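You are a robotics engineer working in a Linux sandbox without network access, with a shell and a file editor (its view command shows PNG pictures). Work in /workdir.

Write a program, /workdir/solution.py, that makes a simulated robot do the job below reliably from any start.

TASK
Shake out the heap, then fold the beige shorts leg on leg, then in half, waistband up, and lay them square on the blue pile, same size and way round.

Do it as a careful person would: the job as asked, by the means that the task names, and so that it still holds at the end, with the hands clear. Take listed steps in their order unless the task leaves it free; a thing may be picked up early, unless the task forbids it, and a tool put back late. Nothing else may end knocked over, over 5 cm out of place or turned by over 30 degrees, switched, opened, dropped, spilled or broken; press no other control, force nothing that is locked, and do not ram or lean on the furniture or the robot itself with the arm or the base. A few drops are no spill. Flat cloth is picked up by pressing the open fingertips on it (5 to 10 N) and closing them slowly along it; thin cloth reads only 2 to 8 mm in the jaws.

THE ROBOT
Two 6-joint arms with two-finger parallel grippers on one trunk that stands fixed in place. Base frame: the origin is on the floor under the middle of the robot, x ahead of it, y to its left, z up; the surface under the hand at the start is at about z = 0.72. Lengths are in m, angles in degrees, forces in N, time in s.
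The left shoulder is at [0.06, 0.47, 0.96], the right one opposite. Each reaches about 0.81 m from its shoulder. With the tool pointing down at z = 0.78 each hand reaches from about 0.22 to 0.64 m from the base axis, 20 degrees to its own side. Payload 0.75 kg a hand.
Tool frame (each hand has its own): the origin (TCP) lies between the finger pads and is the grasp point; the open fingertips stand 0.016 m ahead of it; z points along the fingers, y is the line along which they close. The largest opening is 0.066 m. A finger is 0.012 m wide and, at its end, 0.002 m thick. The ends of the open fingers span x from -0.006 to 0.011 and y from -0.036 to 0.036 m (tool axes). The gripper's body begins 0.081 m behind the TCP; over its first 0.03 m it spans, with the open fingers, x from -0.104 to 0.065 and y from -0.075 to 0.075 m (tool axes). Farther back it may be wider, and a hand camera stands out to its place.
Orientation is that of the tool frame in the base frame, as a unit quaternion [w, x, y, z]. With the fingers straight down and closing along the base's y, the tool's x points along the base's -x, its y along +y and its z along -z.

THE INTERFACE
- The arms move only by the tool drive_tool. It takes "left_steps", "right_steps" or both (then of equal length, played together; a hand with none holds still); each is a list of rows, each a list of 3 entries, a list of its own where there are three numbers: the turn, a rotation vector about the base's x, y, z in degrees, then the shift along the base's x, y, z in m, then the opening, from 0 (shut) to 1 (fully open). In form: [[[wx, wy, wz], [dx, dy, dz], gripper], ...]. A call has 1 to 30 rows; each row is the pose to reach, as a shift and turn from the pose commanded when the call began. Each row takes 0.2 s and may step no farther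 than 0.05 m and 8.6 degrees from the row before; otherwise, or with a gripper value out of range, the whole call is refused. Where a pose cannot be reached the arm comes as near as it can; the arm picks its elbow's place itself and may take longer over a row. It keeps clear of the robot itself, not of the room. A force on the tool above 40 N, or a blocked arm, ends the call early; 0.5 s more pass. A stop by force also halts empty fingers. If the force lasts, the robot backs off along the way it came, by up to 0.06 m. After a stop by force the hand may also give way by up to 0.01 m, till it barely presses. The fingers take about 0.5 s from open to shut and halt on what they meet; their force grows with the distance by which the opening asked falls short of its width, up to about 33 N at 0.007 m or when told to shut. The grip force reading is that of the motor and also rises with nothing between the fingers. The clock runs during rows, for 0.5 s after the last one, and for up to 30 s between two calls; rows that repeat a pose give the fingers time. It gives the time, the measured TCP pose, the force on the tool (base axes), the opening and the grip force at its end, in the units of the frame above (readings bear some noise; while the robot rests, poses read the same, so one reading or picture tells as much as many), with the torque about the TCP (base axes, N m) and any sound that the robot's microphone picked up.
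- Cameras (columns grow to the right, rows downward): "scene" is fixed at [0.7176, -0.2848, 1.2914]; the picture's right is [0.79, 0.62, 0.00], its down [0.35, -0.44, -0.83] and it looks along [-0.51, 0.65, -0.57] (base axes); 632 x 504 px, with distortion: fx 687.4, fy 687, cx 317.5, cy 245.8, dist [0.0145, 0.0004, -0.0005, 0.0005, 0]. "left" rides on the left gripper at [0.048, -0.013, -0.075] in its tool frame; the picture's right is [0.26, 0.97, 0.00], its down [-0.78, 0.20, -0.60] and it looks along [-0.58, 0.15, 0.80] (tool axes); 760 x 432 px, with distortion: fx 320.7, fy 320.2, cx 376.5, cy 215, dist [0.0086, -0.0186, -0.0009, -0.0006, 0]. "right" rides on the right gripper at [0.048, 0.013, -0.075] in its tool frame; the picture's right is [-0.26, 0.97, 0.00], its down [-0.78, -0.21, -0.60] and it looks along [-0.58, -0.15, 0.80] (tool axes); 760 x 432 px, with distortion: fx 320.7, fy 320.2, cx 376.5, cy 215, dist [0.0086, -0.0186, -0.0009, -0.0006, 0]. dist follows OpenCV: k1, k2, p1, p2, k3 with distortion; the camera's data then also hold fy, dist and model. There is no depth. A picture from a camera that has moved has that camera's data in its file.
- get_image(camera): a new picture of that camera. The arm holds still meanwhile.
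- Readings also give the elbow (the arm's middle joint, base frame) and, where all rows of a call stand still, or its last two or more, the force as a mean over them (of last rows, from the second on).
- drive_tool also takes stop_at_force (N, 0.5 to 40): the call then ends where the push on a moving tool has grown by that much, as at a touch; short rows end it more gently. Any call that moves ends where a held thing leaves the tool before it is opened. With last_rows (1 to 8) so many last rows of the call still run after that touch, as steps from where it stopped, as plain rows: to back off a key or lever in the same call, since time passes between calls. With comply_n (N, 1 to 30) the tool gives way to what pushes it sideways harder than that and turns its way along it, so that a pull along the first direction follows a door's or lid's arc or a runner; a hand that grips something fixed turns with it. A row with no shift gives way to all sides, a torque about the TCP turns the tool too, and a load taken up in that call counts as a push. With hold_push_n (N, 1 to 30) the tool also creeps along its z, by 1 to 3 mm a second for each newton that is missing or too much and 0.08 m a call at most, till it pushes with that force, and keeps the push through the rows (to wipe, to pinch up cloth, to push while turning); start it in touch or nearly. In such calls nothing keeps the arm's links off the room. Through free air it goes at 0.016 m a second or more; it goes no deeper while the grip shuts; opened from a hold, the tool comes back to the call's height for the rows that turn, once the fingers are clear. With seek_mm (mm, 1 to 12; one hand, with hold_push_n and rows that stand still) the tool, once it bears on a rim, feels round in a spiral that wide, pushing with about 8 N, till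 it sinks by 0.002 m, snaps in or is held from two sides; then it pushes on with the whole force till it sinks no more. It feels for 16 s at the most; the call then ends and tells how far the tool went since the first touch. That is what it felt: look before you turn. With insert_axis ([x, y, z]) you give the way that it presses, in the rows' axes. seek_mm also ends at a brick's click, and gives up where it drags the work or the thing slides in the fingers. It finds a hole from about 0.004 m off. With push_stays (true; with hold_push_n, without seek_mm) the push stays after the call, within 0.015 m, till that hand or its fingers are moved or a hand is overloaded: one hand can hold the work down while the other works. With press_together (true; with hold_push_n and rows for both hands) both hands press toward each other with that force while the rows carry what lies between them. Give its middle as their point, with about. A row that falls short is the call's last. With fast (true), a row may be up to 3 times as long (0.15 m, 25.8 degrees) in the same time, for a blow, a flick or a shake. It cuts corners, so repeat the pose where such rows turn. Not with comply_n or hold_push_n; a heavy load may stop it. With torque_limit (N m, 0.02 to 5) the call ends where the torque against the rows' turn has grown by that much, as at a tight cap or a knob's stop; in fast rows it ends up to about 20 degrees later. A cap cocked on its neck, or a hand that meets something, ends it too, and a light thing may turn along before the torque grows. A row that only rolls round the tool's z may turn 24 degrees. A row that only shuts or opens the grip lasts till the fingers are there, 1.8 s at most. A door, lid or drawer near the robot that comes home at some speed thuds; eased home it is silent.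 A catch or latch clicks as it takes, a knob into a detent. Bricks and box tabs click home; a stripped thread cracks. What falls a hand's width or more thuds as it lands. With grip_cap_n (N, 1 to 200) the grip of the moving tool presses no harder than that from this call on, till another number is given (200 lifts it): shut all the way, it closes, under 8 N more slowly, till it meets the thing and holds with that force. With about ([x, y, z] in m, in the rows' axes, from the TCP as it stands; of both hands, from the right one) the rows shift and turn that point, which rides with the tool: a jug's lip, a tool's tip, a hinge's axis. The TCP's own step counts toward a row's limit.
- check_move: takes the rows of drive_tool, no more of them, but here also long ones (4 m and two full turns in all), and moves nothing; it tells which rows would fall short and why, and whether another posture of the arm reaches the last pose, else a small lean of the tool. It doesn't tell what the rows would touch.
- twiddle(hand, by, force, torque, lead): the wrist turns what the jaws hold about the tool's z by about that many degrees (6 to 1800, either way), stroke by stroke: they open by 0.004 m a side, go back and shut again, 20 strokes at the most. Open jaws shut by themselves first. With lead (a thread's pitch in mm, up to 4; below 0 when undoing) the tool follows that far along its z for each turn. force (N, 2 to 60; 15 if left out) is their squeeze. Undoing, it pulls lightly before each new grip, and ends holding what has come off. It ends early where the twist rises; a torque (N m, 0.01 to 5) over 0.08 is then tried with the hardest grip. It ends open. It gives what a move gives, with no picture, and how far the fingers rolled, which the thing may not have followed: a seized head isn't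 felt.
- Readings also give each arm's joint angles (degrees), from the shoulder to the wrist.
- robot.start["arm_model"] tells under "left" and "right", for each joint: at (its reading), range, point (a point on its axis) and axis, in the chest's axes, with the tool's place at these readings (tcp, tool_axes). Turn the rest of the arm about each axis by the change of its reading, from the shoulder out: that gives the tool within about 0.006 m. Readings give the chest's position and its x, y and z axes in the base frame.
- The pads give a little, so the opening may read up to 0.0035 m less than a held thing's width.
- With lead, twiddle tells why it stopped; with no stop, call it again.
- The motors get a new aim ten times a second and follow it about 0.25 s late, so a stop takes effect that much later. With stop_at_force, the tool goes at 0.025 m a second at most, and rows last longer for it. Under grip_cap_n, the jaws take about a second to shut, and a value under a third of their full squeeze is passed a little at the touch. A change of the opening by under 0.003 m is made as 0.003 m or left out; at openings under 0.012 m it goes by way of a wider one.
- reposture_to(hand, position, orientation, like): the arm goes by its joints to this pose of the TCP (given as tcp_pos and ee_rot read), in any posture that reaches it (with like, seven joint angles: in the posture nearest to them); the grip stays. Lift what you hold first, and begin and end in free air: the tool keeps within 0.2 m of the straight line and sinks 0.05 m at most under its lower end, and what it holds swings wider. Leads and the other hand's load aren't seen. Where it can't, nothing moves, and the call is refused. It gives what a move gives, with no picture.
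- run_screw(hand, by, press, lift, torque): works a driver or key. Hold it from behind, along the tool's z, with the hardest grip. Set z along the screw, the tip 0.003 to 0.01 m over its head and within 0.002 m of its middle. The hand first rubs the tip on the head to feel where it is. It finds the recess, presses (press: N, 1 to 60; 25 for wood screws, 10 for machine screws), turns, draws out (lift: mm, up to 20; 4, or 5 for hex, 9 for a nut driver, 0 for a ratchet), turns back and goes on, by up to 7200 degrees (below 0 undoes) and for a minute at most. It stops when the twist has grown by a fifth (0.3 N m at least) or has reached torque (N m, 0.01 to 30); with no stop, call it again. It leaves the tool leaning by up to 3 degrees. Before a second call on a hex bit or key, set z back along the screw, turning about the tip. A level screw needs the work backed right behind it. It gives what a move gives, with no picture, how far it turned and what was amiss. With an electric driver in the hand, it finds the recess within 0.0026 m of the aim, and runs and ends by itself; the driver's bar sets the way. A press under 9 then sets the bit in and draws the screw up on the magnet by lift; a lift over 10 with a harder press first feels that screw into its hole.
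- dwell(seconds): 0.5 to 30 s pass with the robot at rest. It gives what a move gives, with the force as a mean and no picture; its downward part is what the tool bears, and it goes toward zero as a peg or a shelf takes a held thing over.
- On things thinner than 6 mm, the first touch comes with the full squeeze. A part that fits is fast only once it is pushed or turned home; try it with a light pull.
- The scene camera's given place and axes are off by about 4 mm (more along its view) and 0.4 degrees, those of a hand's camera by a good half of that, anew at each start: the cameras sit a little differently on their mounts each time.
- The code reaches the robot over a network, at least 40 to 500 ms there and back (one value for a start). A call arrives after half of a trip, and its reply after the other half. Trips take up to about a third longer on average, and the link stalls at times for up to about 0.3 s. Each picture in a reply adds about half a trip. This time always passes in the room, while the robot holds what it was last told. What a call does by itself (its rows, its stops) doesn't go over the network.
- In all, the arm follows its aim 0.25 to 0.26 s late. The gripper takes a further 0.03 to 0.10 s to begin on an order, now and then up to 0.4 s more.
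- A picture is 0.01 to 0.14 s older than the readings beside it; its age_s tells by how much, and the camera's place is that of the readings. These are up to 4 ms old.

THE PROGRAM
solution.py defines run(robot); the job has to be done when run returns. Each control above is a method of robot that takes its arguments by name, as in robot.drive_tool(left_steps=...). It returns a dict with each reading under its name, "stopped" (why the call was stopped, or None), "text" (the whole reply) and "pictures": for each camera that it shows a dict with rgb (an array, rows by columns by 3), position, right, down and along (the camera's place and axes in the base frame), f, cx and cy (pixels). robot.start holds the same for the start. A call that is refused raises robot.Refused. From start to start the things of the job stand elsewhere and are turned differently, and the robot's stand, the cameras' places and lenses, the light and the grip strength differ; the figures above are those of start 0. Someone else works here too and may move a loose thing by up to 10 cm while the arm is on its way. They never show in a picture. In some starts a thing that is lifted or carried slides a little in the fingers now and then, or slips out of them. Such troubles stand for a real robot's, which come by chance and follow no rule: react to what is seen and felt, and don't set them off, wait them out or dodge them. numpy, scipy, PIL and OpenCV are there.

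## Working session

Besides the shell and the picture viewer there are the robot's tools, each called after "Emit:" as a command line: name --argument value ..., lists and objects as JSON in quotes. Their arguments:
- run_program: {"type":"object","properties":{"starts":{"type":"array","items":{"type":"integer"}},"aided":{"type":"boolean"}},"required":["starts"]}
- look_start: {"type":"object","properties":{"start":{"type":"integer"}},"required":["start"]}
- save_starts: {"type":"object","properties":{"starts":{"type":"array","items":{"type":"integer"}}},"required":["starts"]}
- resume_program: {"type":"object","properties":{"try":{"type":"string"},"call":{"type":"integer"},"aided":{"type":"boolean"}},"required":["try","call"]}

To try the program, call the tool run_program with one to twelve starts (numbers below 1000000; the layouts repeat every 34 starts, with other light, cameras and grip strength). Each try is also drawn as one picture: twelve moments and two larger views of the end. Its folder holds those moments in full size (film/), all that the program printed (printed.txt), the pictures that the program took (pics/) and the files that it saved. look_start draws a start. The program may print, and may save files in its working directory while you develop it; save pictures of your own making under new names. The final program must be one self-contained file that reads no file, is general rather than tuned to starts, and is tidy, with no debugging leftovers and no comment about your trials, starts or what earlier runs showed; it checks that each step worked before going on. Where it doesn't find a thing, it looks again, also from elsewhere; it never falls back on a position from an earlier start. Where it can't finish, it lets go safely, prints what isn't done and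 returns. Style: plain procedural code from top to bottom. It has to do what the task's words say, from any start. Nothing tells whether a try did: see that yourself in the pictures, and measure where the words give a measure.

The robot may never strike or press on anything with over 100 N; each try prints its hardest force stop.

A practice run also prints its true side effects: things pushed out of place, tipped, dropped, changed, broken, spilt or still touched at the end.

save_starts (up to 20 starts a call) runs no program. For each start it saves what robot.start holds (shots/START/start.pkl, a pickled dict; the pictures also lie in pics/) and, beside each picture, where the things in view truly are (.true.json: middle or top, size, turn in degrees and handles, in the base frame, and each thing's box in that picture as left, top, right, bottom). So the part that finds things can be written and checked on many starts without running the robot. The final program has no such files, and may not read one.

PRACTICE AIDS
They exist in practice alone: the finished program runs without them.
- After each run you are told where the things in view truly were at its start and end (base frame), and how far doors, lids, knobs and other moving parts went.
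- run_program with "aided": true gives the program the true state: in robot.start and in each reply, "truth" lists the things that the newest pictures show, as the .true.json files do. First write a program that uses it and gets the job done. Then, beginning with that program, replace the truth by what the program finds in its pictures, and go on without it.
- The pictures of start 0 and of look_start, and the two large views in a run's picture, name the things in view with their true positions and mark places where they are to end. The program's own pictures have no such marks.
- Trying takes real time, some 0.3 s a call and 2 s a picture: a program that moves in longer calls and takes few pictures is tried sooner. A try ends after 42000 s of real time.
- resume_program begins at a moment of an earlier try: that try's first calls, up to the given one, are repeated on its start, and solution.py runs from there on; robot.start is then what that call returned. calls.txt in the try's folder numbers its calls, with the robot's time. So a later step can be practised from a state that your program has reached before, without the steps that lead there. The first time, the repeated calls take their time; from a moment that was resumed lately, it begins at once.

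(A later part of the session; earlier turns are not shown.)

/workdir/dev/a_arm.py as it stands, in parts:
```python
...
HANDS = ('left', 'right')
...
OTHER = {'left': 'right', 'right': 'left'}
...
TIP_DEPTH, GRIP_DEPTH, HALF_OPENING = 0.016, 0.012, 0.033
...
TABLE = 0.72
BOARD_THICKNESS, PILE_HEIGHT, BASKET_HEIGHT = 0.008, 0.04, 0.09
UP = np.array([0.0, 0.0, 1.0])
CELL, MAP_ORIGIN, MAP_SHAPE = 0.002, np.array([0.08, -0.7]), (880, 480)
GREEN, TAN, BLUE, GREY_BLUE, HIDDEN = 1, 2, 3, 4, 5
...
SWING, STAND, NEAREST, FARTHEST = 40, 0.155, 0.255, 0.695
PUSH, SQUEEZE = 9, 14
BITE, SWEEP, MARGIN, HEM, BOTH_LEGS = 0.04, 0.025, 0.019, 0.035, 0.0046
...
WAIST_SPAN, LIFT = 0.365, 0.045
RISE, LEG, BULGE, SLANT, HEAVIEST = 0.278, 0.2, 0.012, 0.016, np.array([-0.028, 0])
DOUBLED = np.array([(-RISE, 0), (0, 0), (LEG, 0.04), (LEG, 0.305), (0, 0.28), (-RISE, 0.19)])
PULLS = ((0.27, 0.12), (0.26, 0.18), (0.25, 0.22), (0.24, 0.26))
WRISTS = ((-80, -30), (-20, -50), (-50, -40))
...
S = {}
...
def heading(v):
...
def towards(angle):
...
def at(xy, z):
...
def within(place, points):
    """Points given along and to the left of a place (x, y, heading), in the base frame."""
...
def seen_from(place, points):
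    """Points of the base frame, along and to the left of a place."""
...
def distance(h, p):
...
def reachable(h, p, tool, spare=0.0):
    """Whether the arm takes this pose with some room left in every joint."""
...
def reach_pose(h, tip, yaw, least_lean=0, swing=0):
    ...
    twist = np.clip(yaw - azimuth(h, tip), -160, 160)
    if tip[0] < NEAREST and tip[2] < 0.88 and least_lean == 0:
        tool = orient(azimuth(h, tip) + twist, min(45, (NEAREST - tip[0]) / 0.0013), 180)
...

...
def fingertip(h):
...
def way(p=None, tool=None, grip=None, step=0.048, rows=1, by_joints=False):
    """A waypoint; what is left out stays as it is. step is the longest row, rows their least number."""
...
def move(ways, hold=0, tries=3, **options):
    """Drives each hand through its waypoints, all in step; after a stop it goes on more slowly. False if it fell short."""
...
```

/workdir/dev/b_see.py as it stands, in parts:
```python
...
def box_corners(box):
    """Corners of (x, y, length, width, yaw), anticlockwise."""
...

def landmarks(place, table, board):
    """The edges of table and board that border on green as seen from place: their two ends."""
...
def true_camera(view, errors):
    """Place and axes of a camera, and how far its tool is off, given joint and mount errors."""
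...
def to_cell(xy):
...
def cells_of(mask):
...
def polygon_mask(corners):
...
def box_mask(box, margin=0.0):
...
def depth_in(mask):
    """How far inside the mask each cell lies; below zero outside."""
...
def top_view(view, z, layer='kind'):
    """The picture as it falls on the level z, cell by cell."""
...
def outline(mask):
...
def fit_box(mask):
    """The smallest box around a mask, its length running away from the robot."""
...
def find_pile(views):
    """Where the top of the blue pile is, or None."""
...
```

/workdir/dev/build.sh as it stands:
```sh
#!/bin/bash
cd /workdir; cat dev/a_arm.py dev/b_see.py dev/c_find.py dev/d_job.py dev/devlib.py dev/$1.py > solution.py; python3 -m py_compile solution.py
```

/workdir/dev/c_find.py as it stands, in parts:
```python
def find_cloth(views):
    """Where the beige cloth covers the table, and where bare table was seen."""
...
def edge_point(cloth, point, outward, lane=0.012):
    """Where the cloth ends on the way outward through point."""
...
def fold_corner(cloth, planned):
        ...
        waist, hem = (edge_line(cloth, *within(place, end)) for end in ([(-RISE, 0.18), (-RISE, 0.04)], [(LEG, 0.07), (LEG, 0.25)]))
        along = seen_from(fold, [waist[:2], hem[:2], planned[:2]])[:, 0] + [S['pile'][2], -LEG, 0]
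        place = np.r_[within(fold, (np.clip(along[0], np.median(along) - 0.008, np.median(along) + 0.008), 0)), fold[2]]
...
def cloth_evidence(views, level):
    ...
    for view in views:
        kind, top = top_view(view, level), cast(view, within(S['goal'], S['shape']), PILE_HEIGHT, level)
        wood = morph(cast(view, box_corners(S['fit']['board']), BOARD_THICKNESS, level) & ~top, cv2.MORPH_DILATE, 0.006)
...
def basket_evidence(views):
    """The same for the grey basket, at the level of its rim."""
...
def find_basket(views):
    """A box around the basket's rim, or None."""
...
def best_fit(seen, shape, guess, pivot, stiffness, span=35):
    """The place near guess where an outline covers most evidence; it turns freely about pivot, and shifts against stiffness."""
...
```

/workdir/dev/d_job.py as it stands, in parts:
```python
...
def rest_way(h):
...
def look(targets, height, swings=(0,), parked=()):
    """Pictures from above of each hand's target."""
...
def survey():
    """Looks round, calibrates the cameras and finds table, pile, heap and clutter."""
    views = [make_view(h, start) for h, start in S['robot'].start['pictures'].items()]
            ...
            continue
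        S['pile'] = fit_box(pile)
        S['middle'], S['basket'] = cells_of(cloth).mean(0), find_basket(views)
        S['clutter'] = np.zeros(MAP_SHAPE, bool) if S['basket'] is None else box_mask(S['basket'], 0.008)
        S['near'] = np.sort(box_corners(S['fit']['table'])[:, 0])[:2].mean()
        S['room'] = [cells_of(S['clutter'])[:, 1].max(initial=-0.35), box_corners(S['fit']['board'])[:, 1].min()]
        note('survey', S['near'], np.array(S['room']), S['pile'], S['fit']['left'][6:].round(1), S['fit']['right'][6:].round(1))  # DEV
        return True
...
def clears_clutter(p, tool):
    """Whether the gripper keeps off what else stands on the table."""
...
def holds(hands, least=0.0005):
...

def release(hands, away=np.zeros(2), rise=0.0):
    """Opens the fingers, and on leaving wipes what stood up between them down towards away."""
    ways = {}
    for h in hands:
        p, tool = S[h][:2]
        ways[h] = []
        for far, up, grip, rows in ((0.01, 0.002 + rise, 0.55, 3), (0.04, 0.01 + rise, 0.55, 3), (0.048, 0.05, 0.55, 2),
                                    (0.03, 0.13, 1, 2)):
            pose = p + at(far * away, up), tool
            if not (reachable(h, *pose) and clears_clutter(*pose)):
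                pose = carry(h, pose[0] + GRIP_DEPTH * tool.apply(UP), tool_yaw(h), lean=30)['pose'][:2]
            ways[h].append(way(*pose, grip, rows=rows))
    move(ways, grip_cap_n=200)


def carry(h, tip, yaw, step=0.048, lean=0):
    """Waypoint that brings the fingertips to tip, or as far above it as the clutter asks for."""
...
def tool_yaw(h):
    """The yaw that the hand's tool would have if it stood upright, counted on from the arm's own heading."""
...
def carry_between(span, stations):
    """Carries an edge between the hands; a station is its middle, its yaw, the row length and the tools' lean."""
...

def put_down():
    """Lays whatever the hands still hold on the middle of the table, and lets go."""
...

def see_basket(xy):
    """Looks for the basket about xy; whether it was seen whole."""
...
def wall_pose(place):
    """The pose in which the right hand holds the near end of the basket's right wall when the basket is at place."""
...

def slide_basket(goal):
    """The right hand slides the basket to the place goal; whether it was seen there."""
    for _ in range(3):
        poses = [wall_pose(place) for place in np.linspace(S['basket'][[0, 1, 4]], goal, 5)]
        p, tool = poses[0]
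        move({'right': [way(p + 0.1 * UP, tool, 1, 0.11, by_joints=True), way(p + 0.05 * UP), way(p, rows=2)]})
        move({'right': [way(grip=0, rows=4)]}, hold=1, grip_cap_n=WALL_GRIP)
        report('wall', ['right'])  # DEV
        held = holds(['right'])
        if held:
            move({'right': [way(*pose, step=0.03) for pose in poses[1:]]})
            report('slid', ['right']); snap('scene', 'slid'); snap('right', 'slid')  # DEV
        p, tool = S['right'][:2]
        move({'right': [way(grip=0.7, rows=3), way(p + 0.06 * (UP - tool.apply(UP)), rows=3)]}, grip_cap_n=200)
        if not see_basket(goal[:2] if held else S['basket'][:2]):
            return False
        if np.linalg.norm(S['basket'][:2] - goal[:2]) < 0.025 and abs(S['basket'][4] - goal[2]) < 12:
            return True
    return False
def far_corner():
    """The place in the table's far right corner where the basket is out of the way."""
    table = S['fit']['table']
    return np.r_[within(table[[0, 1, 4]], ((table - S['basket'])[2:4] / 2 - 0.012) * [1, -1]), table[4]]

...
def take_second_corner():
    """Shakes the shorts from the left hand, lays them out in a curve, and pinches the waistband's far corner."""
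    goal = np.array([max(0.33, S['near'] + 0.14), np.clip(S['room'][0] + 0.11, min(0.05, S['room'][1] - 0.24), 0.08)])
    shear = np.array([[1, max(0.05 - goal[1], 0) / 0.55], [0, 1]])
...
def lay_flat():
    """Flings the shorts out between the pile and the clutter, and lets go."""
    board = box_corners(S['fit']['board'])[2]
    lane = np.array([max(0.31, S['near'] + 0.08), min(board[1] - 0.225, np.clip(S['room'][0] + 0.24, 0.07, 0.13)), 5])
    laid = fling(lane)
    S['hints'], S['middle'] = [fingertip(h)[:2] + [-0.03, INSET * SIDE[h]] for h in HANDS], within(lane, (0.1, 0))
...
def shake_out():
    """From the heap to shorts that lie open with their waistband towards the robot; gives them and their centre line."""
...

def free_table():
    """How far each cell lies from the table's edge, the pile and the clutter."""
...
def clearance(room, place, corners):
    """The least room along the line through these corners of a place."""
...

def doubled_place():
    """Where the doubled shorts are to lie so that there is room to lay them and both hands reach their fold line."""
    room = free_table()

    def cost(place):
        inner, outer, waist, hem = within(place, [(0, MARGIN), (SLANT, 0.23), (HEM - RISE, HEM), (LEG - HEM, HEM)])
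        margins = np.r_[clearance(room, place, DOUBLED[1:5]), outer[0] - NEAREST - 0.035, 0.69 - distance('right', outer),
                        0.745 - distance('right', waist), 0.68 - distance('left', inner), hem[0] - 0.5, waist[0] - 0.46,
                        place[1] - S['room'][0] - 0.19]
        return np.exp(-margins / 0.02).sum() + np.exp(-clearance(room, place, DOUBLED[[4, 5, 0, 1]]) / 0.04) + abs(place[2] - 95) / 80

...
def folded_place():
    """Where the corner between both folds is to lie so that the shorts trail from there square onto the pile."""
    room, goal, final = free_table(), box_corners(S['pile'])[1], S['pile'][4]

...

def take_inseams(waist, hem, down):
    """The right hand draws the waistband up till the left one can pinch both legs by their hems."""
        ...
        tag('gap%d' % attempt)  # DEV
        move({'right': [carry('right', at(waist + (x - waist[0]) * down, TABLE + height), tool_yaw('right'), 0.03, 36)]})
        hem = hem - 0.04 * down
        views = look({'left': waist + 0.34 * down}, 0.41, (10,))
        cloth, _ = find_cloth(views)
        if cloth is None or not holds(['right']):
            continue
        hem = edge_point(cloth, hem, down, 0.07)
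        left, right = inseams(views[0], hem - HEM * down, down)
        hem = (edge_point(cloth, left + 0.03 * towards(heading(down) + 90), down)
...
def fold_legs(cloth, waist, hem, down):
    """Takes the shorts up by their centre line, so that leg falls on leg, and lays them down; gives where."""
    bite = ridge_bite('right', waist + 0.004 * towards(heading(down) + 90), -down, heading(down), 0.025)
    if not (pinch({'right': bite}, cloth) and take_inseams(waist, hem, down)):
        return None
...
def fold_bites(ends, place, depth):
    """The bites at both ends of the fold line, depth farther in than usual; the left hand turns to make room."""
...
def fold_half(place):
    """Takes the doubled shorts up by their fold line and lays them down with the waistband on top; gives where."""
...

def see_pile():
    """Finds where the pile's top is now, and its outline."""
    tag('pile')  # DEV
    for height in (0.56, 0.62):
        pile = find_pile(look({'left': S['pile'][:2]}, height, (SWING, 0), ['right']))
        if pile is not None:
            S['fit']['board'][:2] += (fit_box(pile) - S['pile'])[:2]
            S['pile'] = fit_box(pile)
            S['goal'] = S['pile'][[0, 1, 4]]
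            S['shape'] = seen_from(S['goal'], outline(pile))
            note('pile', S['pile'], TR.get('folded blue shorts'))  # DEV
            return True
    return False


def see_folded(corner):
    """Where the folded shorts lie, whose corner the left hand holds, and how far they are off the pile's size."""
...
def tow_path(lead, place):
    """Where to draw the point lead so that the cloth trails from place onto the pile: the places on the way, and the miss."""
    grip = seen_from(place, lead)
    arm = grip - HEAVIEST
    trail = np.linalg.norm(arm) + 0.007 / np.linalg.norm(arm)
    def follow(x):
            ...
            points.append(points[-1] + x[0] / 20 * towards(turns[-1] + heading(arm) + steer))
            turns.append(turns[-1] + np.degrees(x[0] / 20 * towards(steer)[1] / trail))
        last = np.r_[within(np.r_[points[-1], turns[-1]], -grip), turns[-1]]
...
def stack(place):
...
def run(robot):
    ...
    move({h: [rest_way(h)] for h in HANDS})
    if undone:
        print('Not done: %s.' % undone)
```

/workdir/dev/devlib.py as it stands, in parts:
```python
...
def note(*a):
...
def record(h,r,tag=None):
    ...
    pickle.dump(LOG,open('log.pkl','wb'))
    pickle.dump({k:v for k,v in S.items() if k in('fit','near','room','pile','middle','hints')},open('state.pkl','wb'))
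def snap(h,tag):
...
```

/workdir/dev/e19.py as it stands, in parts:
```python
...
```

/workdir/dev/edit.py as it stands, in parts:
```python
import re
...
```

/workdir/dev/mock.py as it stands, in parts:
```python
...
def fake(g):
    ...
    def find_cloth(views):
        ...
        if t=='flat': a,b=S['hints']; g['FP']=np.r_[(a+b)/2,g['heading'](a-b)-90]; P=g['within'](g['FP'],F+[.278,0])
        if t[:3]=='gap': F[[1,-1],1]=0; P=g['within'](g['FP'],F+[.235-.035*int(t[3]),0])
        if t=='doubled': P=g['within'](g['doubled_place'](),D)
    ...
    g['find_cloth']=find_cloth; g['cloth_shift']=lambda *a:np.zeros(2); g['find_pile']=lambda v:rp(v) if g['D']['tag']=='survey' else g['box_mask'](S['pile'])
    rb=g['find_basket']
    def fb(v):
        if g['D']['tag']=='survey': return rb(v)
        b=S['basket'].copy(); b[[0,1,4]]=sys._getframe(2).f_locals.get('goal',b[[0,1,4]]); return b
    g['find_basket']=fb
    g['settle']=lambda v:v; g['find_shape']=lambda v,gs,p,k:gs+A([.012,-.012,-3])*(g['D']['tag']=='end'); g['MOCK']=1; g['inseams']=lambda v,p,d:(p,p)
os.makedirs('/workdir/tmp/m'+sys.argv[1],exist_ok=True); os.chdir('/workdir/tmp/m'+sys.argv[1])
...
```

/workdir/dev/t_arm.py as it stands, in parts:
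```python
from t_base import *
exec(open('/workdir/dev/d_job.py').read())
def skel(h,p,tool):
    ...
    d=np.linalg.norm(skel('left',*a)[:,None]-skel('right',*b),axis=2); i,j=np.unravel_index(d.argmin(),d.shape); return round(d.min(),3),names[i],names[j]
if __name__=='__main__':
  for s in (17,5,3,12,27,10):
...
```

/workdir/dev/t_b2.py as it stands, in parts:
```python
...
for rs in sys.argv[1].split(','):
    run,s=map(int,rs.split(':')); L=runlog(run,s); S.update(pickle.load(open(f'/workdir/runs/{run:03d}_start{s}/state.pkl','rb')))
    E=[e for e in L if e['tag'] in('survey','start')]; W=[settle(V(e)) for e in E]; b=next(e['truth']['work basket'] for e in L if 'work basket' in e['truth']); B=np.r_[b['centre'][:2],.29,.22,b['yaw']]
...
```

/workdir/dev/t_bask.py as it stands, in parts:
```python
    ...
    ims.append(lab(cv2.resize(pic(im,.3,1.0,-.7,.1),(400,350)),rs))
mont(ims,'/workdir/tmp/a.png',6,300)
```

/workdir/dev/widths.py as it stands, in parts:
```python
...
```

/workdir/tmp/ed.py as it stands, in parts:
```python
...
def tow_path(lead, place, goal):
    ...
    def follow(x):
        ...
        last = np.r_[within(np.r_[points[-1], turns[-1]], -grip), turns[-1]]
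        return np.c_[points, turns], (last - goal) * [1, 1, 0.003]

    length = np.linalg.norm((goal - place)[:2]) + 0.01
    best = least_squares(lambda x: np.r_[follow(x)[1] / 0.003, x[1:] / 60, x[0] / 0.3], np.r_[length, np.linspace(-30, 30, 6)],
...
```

```bash
cd /workdir/dev; cp d_job.py d_job_024.py; python3 - <<'EOF'
from edit import *
s=open('a_arm.py').read()
s=rep(s,"PUSH, SQUEEZE = 9, 14","PUSH, SQUEEZE, WALL_GRIP = 9, 14, 20")
s=rep(s,"PULLS = ((0.27, 0.12), (0.26, 0.18), (0.25, 0.22), (0.24, 0.26))","PULLS = ((0.18, 0.14), (0.16, 0.17), (0.16, 0.21), (0.16, 0.25))")
s=rep(s,"tip[2] < 0.88 and","tip[2] < 0.85 and")
s=rep(s,"RISE, LEG, BULGE, SLANT, HEAVIEST = 0.278, 0.2, 0.012, 0.016, np.array([-0.028, 0])","RISE, LEG, BULGE, SLANT, ROLL = 0.278, 0.2, 0.014, 0.016, 0.008\nHEAVIEST, DRIFT, SPRING_BACK = np.array([-0.028, 0]), -7, np.array([0.005, 0, 0])")
open('a_arm.py','w').write(s)
s=open('c_find.py').read()
s=rep(s,"+ [S['pile'][2], -LEG, 0]","+ [S['pile'][2], -LEG - 0.004, -0.004] - ROLL")
open('c_find.py','w').write(s)
s=open('d_job.py').read()
s=rep(s,'''finds table, pile, heap and clutter."""''','''finds table, pile, heap and basket."""''')
s=rep(s,'''        S['pile'] = fit_box(pile)
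        S['middle'], S['basket'] = cells_of(cloth).mean(0), find_basket(views)
        S['clutter'] = np.zeros(MAP_SHAPE, bool) if S['basket'] is None else box_mask(S['basket'], 0.008)
        S['near'] = np.sort(box_corners(S['fit']['table'])[:, 0])[:2].mean()
        S['room'] = [cells_of(S['clutter'])[:, 1].max(initial=-0.35), box_corners(S['fit']['board'])[:, 1].min()]
        note('survey', S['near'], np.array(S['room']), S['pile'],''','''        S['pile'], S['middle'], S['basket'] = fit_box(pile), cells_of(cloth).mean(0), find_basket(views)
        S['shape'] = seen_from(place_of(S['pile']), outline(pile))
        S['clutter'] = np.zeros(MAP_SHAPE, bool) if S['basket'] is None else box_mask(S['basket'], 0.008)
        S['near'] = np.sort(box_corners(S['fit']['table'])[:, 0])[:2].mean()
        note('survey', S['near'], S['basket'], S['pile'],''')
s=swap(s,'release','''def release(hands, away=np.zeros(2), rise=0.0):
    """Opens the fingers, and on leaving wipes what stood up between them down towards away."""
    ways = {}
    for h in hands:
        p, tool = S[h][:2]
        ways[h] = []
        for far, up, grip, rows in ((0.01, 0.002 + rise, 0.55, 3), (0.04, 0.01 + rise, 0.55, 3), (0.048, 0.05, 0.55, 2),
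                                    (0.03, 0.13, 1, 2)):
            pose = np.maximum(p + at(far * away, up), [min(p[0], NEAREST + 0.01), -1, 0]), tool
            if not (reachable(h, *pose) and clears_clutter(*pose)):
                pose = carry(h, pose[0] + GRIP_DEPTH * tool.apply(UP), tool_yaw(h), lean=30)['pose'][:2]
            ways[h].append(way(*pose, grip, rows=rows))
    move(ways, grip_cap_n=200)
''')
s=swap(s,'put_down','''def free_lane():
    """The place from which the table is free for the open shorts, between the pile and the basket."""
    pile, basket = box_corners(S['fit']['board'])[2, 1], cells_of(S['clutter'])[:, 1].max(initial=-1)
    return np.array([max(0.31, S['near'] + 0.08), min(pile - 0.225, np.clip(basket + 0.19, 0.03, 0.07)), 5])


def put_down():
    """Draws whatever the hands still hold down onto the free lane, and lets go."""
    lane, held = free_lane(), [h for h in HANDS if holds([h])]
    track = [at(within(lane, (s, 0)), z) for s, z in ((0.25, 1.25), (0.19, 0.95), (0.04, TABLE + 0.04))]
    if len(held) == 2:
        carry_between(np.linalg.norm(fingertip('left') - fingertip('right')), [(p, 0, 0.06, 33) for p in track])
    for h in held if len(held) == 1 else ():
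        move({OTHER[h]: [rest_way(OTHER[h])]})
        move({h: [carry(h, p, tool_yaw(h), 0.07) for p in track]})
    if held:
        S['hints'], S['middle'] = [fingertip(held[-1])[:2]], within(lane, (0.14, 0))
        release(held)
''')
s=swap(s,'see_basket','''def mark_basket(place):
    S['basket'][[0, 1, 4]] = place
    S['clutter'] = box_mask(S['basket'], 0.008)


def see_basket():
    """Looks for the basket about where it was left; whether it was seen."""
    tag('basket')  # DEV
    guess, shape = place_of(S['basket']), box_corners(S['basket'] * [0, 0, 1, 1, 0])
    for height, swing in ((0.5, 0), (0.58, -20)):
        seen = basket_evidence(look({'right': guess[:2]}, height, (swing,), ['left']))
        place = best_fit(seen, shape, guess, guess[:2], 0.3, 60)
        note('basket', place, [TR.get('work basket', {}).get(k) for k in ('centre', 'yaw')])  # DEV
        if seen[polygon_mask(within(place, shape))].mean() > 0.45:
            mark_basket(place)
            return True
    return False
''')
s=swap(s,'slide_basket','''def slide_basket(goal):
    """The right hand slides the basket by its wall to the place goal; whether it was then seen there."""
    for _ in range(3):
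        poses = [wall_pose(place) for place in np.linspace(place_of(S['basket']), goal, 5)]
        p, tool = poses[0]
        if move({'right': [way(p + 0.1 * UP, tool, 1, 0.11, by_joints=True), way(p + 0.05 * UP), way(p, rows=2)]}, tries=1):
            move({'right': [way(grip=0, rows=4)]}, hold=1, grip_cap_n=WALL_GRIP)
        if holds(['right']):
            move({'right': [way(*pose, step=0.03) for pose in poses[1:]]})
            mark_basket(goal)
        p, tool = S['right'][:2]
        move({'right': [way(grip=0.7, rows=3), way(p + 0.06 * (UP - tool.apply(UP)), rows=3)]}, grip_cap_n=200)
        if not see_basket():
            return False
        if np.linalg.norm(S['basket'][:2] - goal[:2]) < 0.025 and abs(S['basket'][4] - goal[2]) < 12:
            return True
    return False
''')
s=rep(s,"within(table[[0, 1, 4]], (","within(place_of(table), (")
s=rep(s,"np.clip(S['room'][0] + 0.11, min(0.05, S['room'][1] - 0.24), 0.08)])","min(0.05, box_corners(S['fit']['board'])[:, 1].min() - 0.24)])")
s=rep(s,'''    """Flings the shorts out between the pile and the clutter, and lets go."""
    board = box_corners(S['fit']['board'])[2]
    lane = np.array([max(0.31, S['near'] + 0.08), min(board[1] - 0.225, np.clip(S['room'][0] + 0.24, 0.07, 0.13)), 5])
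''','''    """Flings the shorts out along the free lane, and lets go."""
    lane = free_lane()
''')
s=rep(s,'''        move({'right': [carry('right', at(waist + (x - waist[0]) * down, TABLE + height), tool_yaw('right'), 0.03, 36)]})
        hem = hem - 0.04 * down
        views = look({'left': waist + 0.34 * down}, 0.41, (10,))
        cloth, _ = find_cloth(views)
        if cloth is None or not holds(['right']):
            continue
        hem = edge_point(cloth, hem, down, 0.07)
''','''        top = waist + (x - waist[0]) * down
        move({'right': [carry('right', at(xy, TABLE + height), tool_yaw('right'), 0.035) for xy in ((S['right'][0][:2] + top) / 2, top)]})
        report('pull', ['right'])  # DEV
        views = look({'left': top + 0.36 * down}, 0.41, (10,))
        cloth, _ = find_cloth(views)
        if cloth is None or not holds(['right']):
            continue
        hem = edge_point(cloth, top + np.sqrt((RISE + LEG - 0.05) ** 2 - height ** 2) * down, down, 0.07)
''')
s=rep(s,"def take_inseams(waist, hem, down):","def take_inseams(waist, down):"); s=rep(s,"take_inseams(waist, hem, down))","take_inseams(waist, down))")
s=swap(s,'see_pile','''def see_pile():
    """Finds where the pile's top is now; whether it was seen."""
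    tag('pile')  # DEV
    guess = place_of(S['pile'])
    for swing in (SWING / 2, 0, SWING):
        kind = top_view(look({'left': guess[:2]}, 0.58, (swing,), ['right'])[0], TABLE + PILE_HEIGHT - 0.005)
        seen = np.float32(np.isin(kind, (BLUE, GREY_BLUE))) - (kind == GREEN) - np.float32(0.8) * (kind == TAN)
        place = best_fit(seen, S['shape'], guess, guess[:2], 0.3, 60)
        note('pile', place - guess, float(seen[polygon_mask(within(place, S['shape']))].mean()))  # DEV
        if seen[polygon_mask(within(place, S['shape']))].mean() > 0.4:
            S['pile'][[0, 1, 4]] = place
            S['fit']['board'][:2] += (place - guess)[:2]
            return True
    return False
''')
s=s.replace("S['goal']","place_of(S['pile'])")
s=rep(s,"turns.append(turns[-1] + np.degrees(x[0] / 20 * towards(steer)[1] / trail))","turns.append(turns[-1] + x[0] / 20 * (np.degrees(towards(steer)[1] / trail) + DRIFT))")
s=rep(s,"(last - place_of(S['pile'])) * [1, 1, 0.003]","(last - goal) * [1, 1, 0.003]")
s=rep(s,"np.linalg.norm((place_of(S['pile']) - place)[:2])","np.linalg.norm((goal - place)[:2])")
s=rep(s,"    grip = seen_from(place, lead)\n","    grip, goal = seen_from(place, lead), place_of(S['pile']) + SPRING_BACK\n")
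s=rep(s,""",
                        place[1] - S['room'][0] - 0.19]""","]")
open('d_job.py','w').write(s)
s=open('c_find.py').read().replace("S['goal']","place_of(S['pile'])"); open('c_find.py','w').write(s)
s=open('b_see.py').read(); s=rep(s,"def landmarks(",'''def place_of(box):
    return box[[0, 1, 4]]


def landmarks('''); open('b_see.py','w').write(s)
s=open('devlib.py').read(); s=rep(s,"('fit','near','room','pile','middle','hints')","('fit','near','shape','basket','pile','middle','hints')"); open('devlib.py','w').write(s)
EOF
cat > t_place.py <<'EOF'
from t_base import *
exec(open('/workdir/dev/d_job.py').read())
RS=[(22,s) for s in (0,1,10,12,14,17,21,27,3,5,6,8)]+[(23,s) for s in (36,41,43,45,47,54,56,63,67)]+[(24,s) for s in (62,65,49)]
def state(run,s):
    f=f'/workdir/tmp/st2_{s}.pkl'
    if not os.path.exists(f):
        L=runlog(run,s); S.update(pickle.load(open(f'/workdir/runs/{run:03d}_start{s}/state.pkl','rb')))
        W=[V(e) for e in L if e['tag'] in('start','survey')]
        for v in W: v['place'],v['axes'],_=true_camera(v,S['fit'][v['hand']])
        S['basket']=find_basket(W); p=find_pile(W); S['pile']=fit_box(p); S['shape']=seen_from(place_of(S['pile']),outline(p)); pickle.dump(dict(S),open(f,'wb'))
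    S.update(pickle.load(open(f,'rb'))); mark_basket(far_corner())
FOLDED=np.array([[0,0],[.275,0],[.275,-.18],[.21,-.2],[.21,-.31],[0,-.28]])
if __name__=='__main__':
  ims=[]
  for run,s in sorted(RS,key=lambda r:r[1]%34):
    state(run,s); im=np.zeros((1760,960,3),np.uint8); up=lambda m:np.kron(m,np.ones((2,2)))>0
    im[up(box_mask(S['fit']['table']))]=(40,90,60); im[up(S['clutter'])]=(120,120,120); im[up(box_mask(S['fit']['board']))]=(150,110,50); im[up(box_mask(S['pile']))]=(50,60,160)
    d=doubled_place(); f=folded_place(); cv2.polylines(im,[np.int32(to_cell(within(d,DOUBLED))*2)],1,(255,255,0),4); cv2.polylines(im,[np.int32(to_cell(within(f,FOLDED))*2)],1,(255,80,80),4)
    F=np.r_[DOUBLED[1:],(DOUBLED*[1,-1])[:0:-1]]; cv2.polylines(im,[np.int32(to_cell(within(free_lane(),F+[.25,0]))*2)],1,(255,255,255),2)
    c=np.r_[within(f,(.115,-.158)),f[2]]; tr,miss=tow_path(within(f,(0.01,-.035)),c); cv2.polylines(im,[np.int32(to_cell(tr)*2)],0,(255,160,160),3)
    ok=[]; dev_bites=lambda *a: ok.append([None if b[2] is None else (round(heading(b[2].apply([-1,0,0]))-d[2]+90),round(np.degrees(np.arccos(-.99999*b[2].apply(UP)[2])))) for b in a]); [fold_bites([within(d,(-.016,0)),within(d,DOUBLED[4]+[.008,0])],d,k) for k in(0,.028)]
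    print(s%34,d,f,round(miss,3),str(ok).replace(' ',''))
    ims.append(lab(cv2.resize(pic(im,.08,1.0,-.45,.85),(300,212),interpolation=cv2.INTER_AREA),str(s%34)))
  mont(ims,'/workdir/tmp/a.png',6,300)
EOF
python3 t_place.py
```

```text
0 [ 0.58  0.08 90.  ] [  0.49   0.37 -40.  ] 0.0 [[(-16,20),(40,40)],[(-32,16),(20,40)]]
1 [ 0.57  0.06 85.  ] [  0.45   0.32 -30.  ] 0.0 [[(-16,20),(50,44)],[(-32,16),(30,40)]]
2 [ 0.55 -0.01 90.  ] [  0.4   0.2 -15. ] 0.0 [[(-48,28),(0,16)],[(-48,28),(0,28)]]
3 [ 0.57  0.03 95.  ] [  0.43   0.24 -15.  ] 0.0 [[(-32,24),(0,28)],[(-32,24),(30,40)]]
5 [ 0.55 -0.01 85.  ] [  0.39   0.19 -15.  ] 0.0 [[(-48,28),(0,16)],[(-48,28),(0,24)]]
6 [ 0.57  0.06 85.  ] [  0.51   0.41 -45.  ] 0.0 [[(-32,16),(30,32)],[(-32,16),(30,40)]]
7 [ 0.58  0.08 90.  ] [  0.48   0.4  -35.  ] 0.0 [[(-16,20),(40,40)],[(-32,16),(20,40)]]
8 [ 0.59  0.1  95.  ] [  0.45   0.32 -30.  ] 0.0 [[(-16,20),(20,36)],[(-16,16),(20,44)]]
9 [ 0.58  0.03 95.  ] [  0.43   0.24 -15.  ] 0.0 [[(-32,28),(10,32)],[(-32,28),(20,40)]]
10 [ 0.58  0.06 90.  ] [  0.43   0.28 -20.  ] 0.0 [[(-16,24),(40,44)],[(-32,20),(20,40)]]
11 [ 0.58  0.08 90.  ] [  0.43   0.31 -25.  ] 0.0 [[(-16,20),(40,40)],[(-32,16),(20,40)]]
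12 [ 0.57  0.03 90.  ] [  0.4    0.22 -15.  ] 0.0 [[(-32,24),(30,32)],[(-32,24),(30,40)]]
13 [ 0.6  0.1 95. ] [  0.49   0.34 -45.  ] 0.0 [[(-16,20),(10,36)],[(-32,16),(10,36)]]
14 [ 0.58  0.08 90.  ] [  0.46   0.34 -30.  ] 0.0 [[(-16,20),(40,40)],[(-32,16),(20,40)]]
15 [ 0.58  0.08 90.  ] [  0.51   0.38 -40.  ] 0.0 [[(-16,20),(40,40)],[(-32,16),(20,40)]]
17 [ 0.57  0.01 95.  ] [  0.39   0.19 -10.  ] 0.0 [[(-32,28),(20,32)],[(-32,28),(90,44)]]
20 [ 0.58  0.08 90.  ] [  0.49   0.38 -40.  ] 0.0 [[(-16,20),(40,40)],[(-32,16),(20,40)]]
21 [ 0.57  0.08 85.  ] [  0.46   0.4  -35.  ] 0.0 [[(-16,16),(50,40)],[(-32,16),(30,40)]]
22 [  0.59   0.04 100.  ] [  0.43   0.24 -15.  ] 0.001 [[(-32,28),(0,32)],[(-32,28),(0,40)]]
27 [ 0.59  0.12 95.  ] [  0.43   0.32 -25.  ] 0.0 [[(0,20),(40,44)],[(-16,16),(20,44)]]
28 [ 0.58  0.08 90.  ] [  0.48   0.34 -35.  ] 0.0 [[(-16,20),(40,40)],[(-32,16),(20,40)]]
29 [ 0.58  0.08 90.  ] [  0.51   0.41 -40.  ] 0.0 [[(-16,20),(40,40)],[(-32,16),(20,40)]]
31 [ 0.58  0.08 90.  ] [  0.43   0.32 -25.  ] 0.0 [[(-16,20),(40,40)],[(-32,16),(20,40)]]
33 [ 0.58  0.08 90.  ] [  0.49   0.37 -40.  ] 0.0 [[(-16,20),(40,40)],[(-32,16),(20,40)]]
```

View /workdir/tmp/a.png

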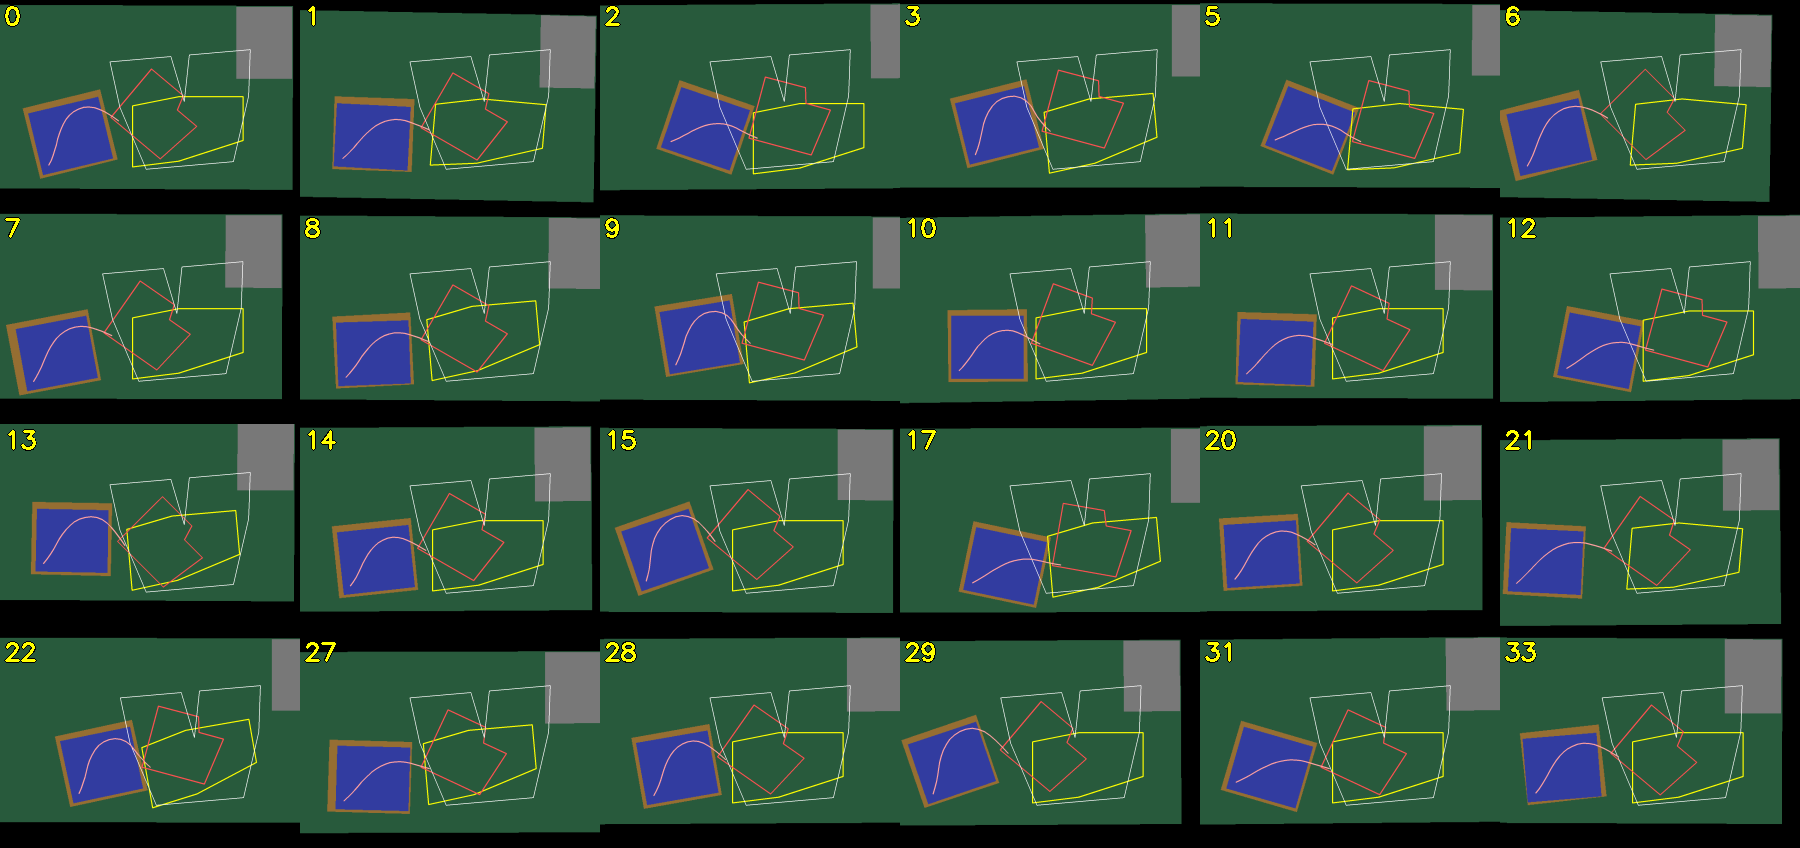

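```bash
cd /workdir/dev; cat > t_x.py <<'EOF'
from t_place import *
import t_place as T
state(22,8); ok=[]
T.dev_bites=lambda *a: ok.append([None if b[2] is None else round(heading(b[2].apply([-1,0,0]))-d[2]+90) for b in a])
for x in(.57,.6):
 for turn in (90,95,100,105,110):
  out=[]
  for y in (-.02,.02,.06,.1,.14):
    d=np.array([x,y,turn]); ok.clear(); [fold_bites([within(d,(-.016,0)),within(d,DOUBLED[4]+[.008,0])],d,k) for k in(0,.028)]
    w=within(d,(HEM-RISE,HEM)); out.append('%-26s'%(str(ok).replace(' ','').replace('[','').replace('],','|').replace(']','')+' w%.2f'%distance('right',w)))
  print(x,turn,*out)
EOF
python3 t_x.py; cd ..; python3 dev/widths.py 022 0,1,10,12,14,21,27,3,6,8 | cut -c1-250;  python3 dev/widths.py 023 36,39,40,43,45,47,51,54,63,67 | cut -c1-250
```

```text
0.57 90 -48,0|-48,0 w0.52          -32,30|-32,30 w0.54        -16,40|-32,20 w0.55        -16,40|-16,40 w0.58        0,40|0,40 w0.60           
0.57 95 -48,0|-48,0 w0.54          -32,20|-32,90 w0.55        -32,0|-32,10 w0.57         -16,20|-16,30 w0.59        0,30|0,30 w0.62           
0.57 100 -48,0|-48,0 w0.56          -32,90|-48,0 w0.57         -32,0|-32,0 w0.59          -16,0|-16,20 w0.61         0,10|0,10 w0.63           
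0.57 105 -48,0|-48,0 w0.58          -48,0|-48,0 w0.59          -32,0|-32,0 w0.61          -16,0|-16,0 w0.63          0,0|0,0 w0.65             
0.57 110 -64,0|-64,0 w0.60          -48,0|-48,0 w0.61          -32,0|-32,0 w0.63          -16,0|-16,0 w0.65          0,0|0,0 w0.67             
0.6 90 -48,0|-48,0 w0.55          -32,10|-32,20 w0.56        -32,0|-32,10 w0.58         -16,30|-32,20 w0.60        -16,40|-16,40 w0.62       
0.6 95 None,0|None,0 w0.56        -32,0|-48,0 w0.58          -32,0|-32,0 w0.60          -16,0|-32,10 w0.62         0,30|-16,30 w0.64         
0.6 100 None,0|None,0 w0.58        -48,0|-48,0 w0.60          -32,0|-32,0 w0.62          -16,20|-32,0 w0.64         0,30|-16,10 w0.66         
0.6 105 None,0|None,0 w0.61        -48,0|-48,0 w0.62          -32,0|-32,0 w0.64          -16,10|-32,0 w0.66         0,10|-16,0 w0.68          
0.6 110 None,0|None,0 w0.63        -48,0|-48,70 w0.64         -32,0|-48,0 w0.66          -32,0|-32,0 w0.68          -16,0|-16,0 w0.70         
0 l4.9 r4.0 FLIN FLAT l2.7 r5.0 FLIN FLAT CENT r6.1 INSE l3.8 (3.8) (6.5) !F DOUB l8.1 r4.1 r4.9 (7.9) (4.7) FOLD l9.4
1 l2.9 r3.5 FLIN FLAT l7.8 r3.5 FLIN FLAT CENT r5.2 INSE l4.1 (4.1) (5.2) DOUB l7.5 r5.8 (7.0) (5.5) FOLD l0.0
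10 l2.9 r2.6 FLIN FLAT l4.1 r4.1 FLIN FLAT CENT r3.2 INSE INSE l4.3 (4.3) (2.9) DOUB l9.6 r6.4 (7.8) (5.8) FOLD l7.5
12 l3.0 r2.2 FLIN FLAT l3.2 r1.9 FLIN FLAT CENT r6.2 INSE INSE INSE l4.6 (4.6) (5.4) DOUB
14 l2.6 !F r2.0 FLIN FLAT l3.5 r2.3 FLIN FLAT CENT r2.9 INSE l3.8 (3.8) (2.9) DOUB l9.9 r4.1 r4.3 (9.9) (4.3) FOLD
21 l4.6 !F r3.7 FLIN FLAT l3.0 r3.2 FLIN FLAT CENT r5.4 INSE l3.8 (3.8) (5.1) DOUB l4.0 DOUB
27 l2.7 r2.7 FLIN FLAT l4.2 r6.9 FLIN FLAT CENT r3.2 INSE INSE INSE l4.0 (4.0) (2.9) DOUB l5.9 r6.5 (5.5) (6.3) FOLD l6.3
3 l2.9 r3.8 FLIN FLAT l2.9 r2.6 FLIN FLAT CENT r5.8 INSE INSE INSE INSE l4.2 (4.2) (5.1) DOUB DOUB !F !F DOUB !F DOUB !F
6 l2.7 r2.1 FLIN FLAT l2.3 r3.6 FLIN FLAT CENT r4.2 INSE l3.9 (3.8) (4.0) DOUB l5.1 DOUB DOUB DOUB
8 l4.9 r3.4 FLIN FLAT l3.0 r3.8 FLIN FLAT CENT r7.2 INSE INSE l3.8 (3.8) (6.5) DOUB l6.8 r6.1 (6.5) (6.1) FOLD l6.5
36 l3.0 r2.2 FLIN FLAT CENT l4.6 r3.9 FLIN FLAT CENT r6.6 INSE INSE INSE INSE l6.7 (6.1) (3.0) DOUB
39 l0.0 l4.8 !F r1.9 FLIN FLAT CENT l4.8 r4.2 FLIN FLAT CENT r7.3 INSE INSE l3.8 (3.7) (6.0) DOUB l5.0 r7.0 (4.9) (6.4) FOLD
40 l2.9 r3.0 FLIN FLAT CENT l6.1 r4.2 FLIN FLAT CENT r5.3 INSE l4.5 (4.5) (5.3) DOUB DOUB DOUB
43 l3.1 r4.4 FLIN FLAT CENT l6.8 r3.6 FLIN FLAT CENT r7.3 INSE INSE INSE INSE l4.4 (4.7) (5.5) DOUB l6.0 r6.5 (5.7) (6.2) FOLD
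45 l4.8 r3.2 FLIN FLAT CENT l6.4 r2.0 FLIN FLAT CENT r5.2 INSE l3.6 (3.6) (5.2) DOUB l6.0 r4.8 (6.0) (4.4) FOLD
47 l2.7 !F r2.0 FLIN FLAT CENT FLAT CENT r5.1 INSE l3.5 (3.5) (5.1) DOUB l5.9 r7.0 (5.5) (6.6) FOLD l2.3
51 l3.0 r2.7 FLIN FLAT CENT l5.0 r4.3 FLIN FLAT CENT r6.5 INSE INSE INSE INSE l4.5 (4.0) (5.3) DOUB l5.3 r4.0 r5.7 (5.0) (5.5) FOLD
54 l4.7 r3.8 FLIN FLAT CENT !F !F !F l1.9 r4.2 FLIN FLAT CENT l3.6 r3.8 FLIN FLAT CENT r6.8 INSE l4.8 (4.7) (6.5) DOUB l5.0 r4.4
63 l5.0 r2.2 FLIN FLAT CENT l5.4 r2.2 FLIN FLAT CENT r5.2 INSE l4.0 (4.0) (3.6) DOUB DOUB DOUB
67 l3.1 r1.9 FLIN FLAT CENT l2.0 r3.1 FLIN FLAT CENT r5.3 INSE l4.1 (4.1) (5.3) DOUB l7.7 r7.7 (7.5) (7.5) FOLD l9.7
```

```bash
cd /workdir/dev; python3 - <<'EOF'
from edit import *
s=open('d_job.py').read()
s=swap(s,'free_table','''def free_table(overlap):
    """How far each cell lies from the table's edge, the basket and the board, whose rim may be overlapped."""
    return depth_in(box_mask(S['fit']['table']) & ~S['clutter'] & ~box_mask(S['fit']['board'], -overlap))
''')
s=swap(s,'doubled_place','''def doubled_place():
    """Where the doubled shorts are to lie: as near as there is room to where both hands reach their fold line best."""
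    room = free_table(0.06)

    def cost(place):
        return (((place - HANDIEST) / [0.03, 0.04, 6]) ** 2).sum() + 3 * np.exp(-clearance(room, place, DOUBLED[[*range(6), 0]]) / 0.02)

    return min((np.array([x, y, turn]) for x in np.arange(0.54, 0.63, 0.01) for y in np.arange(-0.04, 0.2, 0.01)
                for turn in range(85, 110, 3)), key=cost)
''')
s=rep(s,"room, goal, final = free_table(),","room, goal, final = free_table(0.01),")
s=swap(s,'do_job','''def fold_and_stack():
    """Gives None when the shorts lie folded on the pile, else what is left undone."""
    for attempt in range(3):
        flat = shake_out()
        doubled = fold_legs(*flat) if flat else None
        corner = fold_half(doubled) if doubled is not None and see_pile() else None
        place, misfit = (None, np.inf) if corner is None else see_folded(corner)
        if misfit < 0.06:
            miss = stack(place)
            if max(miss, misfit) > 0.025:
                return 'the folded shorts are %.1f cm off in size and lie %.1f cm off the pile' % (100 * misfit, 100 * miss)
            return None
        put_down()
        if S['reply']['time_s'] > DEV_AGAIN: return 'dev stop'  # DEV
    return 'the shorts could not be folded, and they are not on the pile'


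def do_job():
    """Gives a list of what is left undone."""
    if not survey():
        return ['the table, the pile or the heap was not found, so the shorts are neither folded nor stacked']
    if S['basket'] is None:
        return [fold_and_stack()]
    home = place_of(S['basket'])
    slide_basket(far_corner())
    undone = [fold_and_stack()]
    if S['reply']['time_s'] > DEV_BACK: return undone  # DEV
    see_basket()
    if not slide_basket(home):
        undone.append('the basket was not seen back in its place')
    return undone
''')
s=rep(s,'''    if undone:
        print('Not done: %s.' % undone)''','''    for what in filter(None, undone):
        print('Not done: %s.' % what)''')
s=rep(s,"> 118:","> DEV_FLAT:"); s=rep(s,"> 215:","> DEV_STACK:")
open('d_job.py','w').write(s)
s=open('a_arm.py').read()
s=rep(s,"PULLS =","HANDIEST = np.array([0.58, 0.125, 100])\nPULLS ="); open('a_arm.py','w').write(s)
s=open('e19.py').read()+"DEV_AGAIN,DEV_FLAT,DEV_STACK,DEV_BACK=120,140,250,0\n"; open('e21.py','w').write(s)
s=open('mock.py').read()
s=rep(s,'''    rb=g['find_basket']
    def fb(v):
        if g['D']['tag']=='survey': return rb(v)
        b=S['basket'].copy(); b[[0,1,4]]=sys._getframe(2).f_locals.get('goal',b[[0,1,4]]); return b
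    g['find_basket']=fb
''','''    rb=g['basket_evidence']; g['basket_evidence']=lambda v:rb(v) if g['D']['tag']=='survey' else np.float32(g['box_mask'](S['basket']))*2-1
    tv=g['top_view']; g['top_view']=lambda v,z,l='kind':np.where(g['box_mask'](S['pile']),3,1) if g['D']['tag']=='pile' else tv(v,z,l)
''')
s=rep(s,"F+[.235-.035*int(t[3]),0]","F+[.125-.035*int(t[3]),0]")
open('mock.py','w').write(s)
EOF
python3 t_place.py | cut -c1-100 | awk 'NR%2==0'; ./build.sh e21; cd ..; python3 dev/mock.py 6 5 > tmp/o1 & python3 dev/mock.py 21 17 | cut -c1-170; wait; cut -c1-170 tmp/o1
```

```text
1 [  0.58   0.13 100.  ] [  0.45   0.32 -30.  ] 0.0 [[(0,16),(0,32)],[(0,16),(30,44)]]
3 [  0.58   0.1  103.  ] [  0.43   0.24 -15.  ] 0.0 [[(-16,20),(0,32)],[(-16,20),(20,44)]]
6 [ 0.56  0.12 97.  ] [  0.51   0.41 -45.  ] 0.0 [[(0,12),(10,28)],[(0,8),(20,36)]]
8 [  0.58   0.12 100.  ] [  0.45   0.32 -30.  ] 0.0 [[(0,20),(30,40)],[(0,16),(20,44)]]
10 [  0.58   0.12 100.  ] [  0.43   0.28 -20.  ] 0.0 [[(0,20),(30,40)],[(0,16),(20,44)]]
12 [  0.58   0.09 100.  ] [  0.4    0.22 -15.  ] 0.0 [[(-16,20),(0,32)],[(-16,20),(20,44)]]
14 [  0.58   0.13 100.  ] [  0.46   0.34 -30.  ] 0.0 [[(0,16),(0,32)],[(0,16),(30,44)]]
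17 [  0.6    0.09 100.  ] [  0.39   0.19 -10.  ] 0.0 [[(-16,28),(20,40)],[(-32,20),(0,36)]]
21 [ 0.56  0.12 97.  ] [  0.46   0.4  -35.  ] 0.0 [[(0,12),(10,28)],[(0,8),(20,36)]]
27 [  0.58   0.13 100.  ] [  0.43   0.32 -25.  ] 0.0 [[(0,16),(0,32)],[(0,16),(30,44)]]
29 [  0.57   0.12 100.  ] [  0.51   0.41 -40.  ] 0.0 [[(0,16),(20,32)],[(0,12),(20,40)]]
33 [  0.57   0.12 100.  ] [  0.49   0.37 -40.  ] 0.0 [[(0,16),(20,32)],[(0,12),(20,40)]]
[5|145.9] place [0.56, 0.12, 97.0]
[6|178.2] place [0.46, 0.4, -35.0]
[5|146.9] place [0.6, 0.09, 100.0]
[6|179.2] place [0.385, 0.19, -10.0]
   compute 3.6 survey
21 t 11.9 survey clutter right [ 0.45 -0.31  0.82]
21 t 14.8 survey clutter right [ 0.45 -0.3   0.79]
21 t 16.5 survey clutter right [ 0.48 -0.31  0.79]
21 t 18.8 survey clutter right [ 0.68 -0.35  0.79]
Not done: the folded shorts are 1.6 cm off in size and lie 2.9 cm off the pile.
21 time 235 end
   compute 3.1 survey
17 t 11.9 survey clutter right [ 0.61 -0.53  0.82]
17 t 15.0 survey clutter right [ 0.61 -0.53  0.8 ]
17 t 16.7 survey clutter right [ 0.63 -0.54  0.8 ]
17 t 18.2 survey clutter right [ 0.72 -0.56  0.8 ]
Not done: the folded shorts are 1.5 cm off in size and lie 3.2 cm off the pile.
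17 time 237 end
[5|144.3] place [0.56, 0.12, 97.0]
[7|177.0] place [0.505, 0.415, -45.0]
[6|148.1] place [0.58, 0.07, 100.0]
[7|178.6] place [0.385, 0.19, -15.0]
   compute 4.1 survey
6 t 11.9 survey clutter right [ 0.46 -0.21  0.82]
6 t 14.8 survey clutter right [ 0.46 -0.21  0.8 ]
6 t 16.5 survey clutter right [ 0.48 -0.22  0.8 ]
6 t 18.8 survey clutter right [ 0.68 -0.3   0.8 ]
6 time 235 end
   compute 4.5 survey
5 t 11.9 survey clutter right [ 0.51 -0.5   0.82]
5 t 14.8 survey clutter right [ 0.51 -0.49  0.8 ]
5 t 16.5 survey clutter right [ 0.54 -0.5   0.8 ]
5 t 18.8 survey clutter right [ 0.73 -0.55  0.8 ]
5 t 127.5 gap0 gap (0.11, 'motor', 'motor') row 2 / 13 end 0.148 [array([0.5 , 0.01, 1.01]), array([0.18, 0.02, 0.88])]
5 t 157.1 doubled gap (0.114, 'wr', 'y+') row 14 / 20 end 0.15 [array([0.51, 0.05, 0.9 ]), array([ 0.38, -0.01,  1.02])]
Not done: the folded shorts are 1.3 cm off in size and lie 3.8 cm off the pile.
5 time 235 end
```

```bash
cd /workdir/dev; sed -i 's/HANDIEST = np.array(\[0.58, 0.125, 100\])/HANDIEST = np.array([0.575, 0.105, 103])/' a_arm.py; python3 t_place.py | cut -c1-100 | awk 'NR%3==0'; ./build.sh e21
```

```text
2 [  0.57   0.06 106.  ] [  0.4   0.2 -15. ] 0.0 [[(-32,24),(0,28)],[(-32,24),(0,36)]]
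6 [  0.55   0.1  100.  ] [  0.51   0.41 -45.  ] 0.0 [[(0,16),(30,32)],[(0,12),(30,40)]]
9 [  0.58   0.09 103.  ] [  0.43   0.24 -15.  ] 0.0 [[(-16,24),(20,36)],[(-16,20),(20,44)]]
12 [  0.59   0.09 103.  ] [  0.4    0.22 -15.  ] 0.0 [[(-16,24),(10,36)],[(-32,20),(0,36)]]
15 [  0.57   0.11 103.  ] [  0.51   0.38 -40.  ] 0.0 [[(0,24),(30,40)],[(-16,16),(20,40)]]
21 [  0.55   0.1  100.  ] [  0.46   0.4  -35.  ] 0.0 [[(0,16),(30,32)],[(0,12),(30,40)]]
28 [  0.58   0.1  103.  ] [  0.48   0.34 -35.  ] 0.0 [[(-16,20),(0,32)],[(-16,20),(20,44)]]
33 [  0.57   0.1  100.  ] [  0.49   0.37 -40.  ] 0.0 [[(-16,16),(0,28)],[(-16,16),(20,40)]]
```

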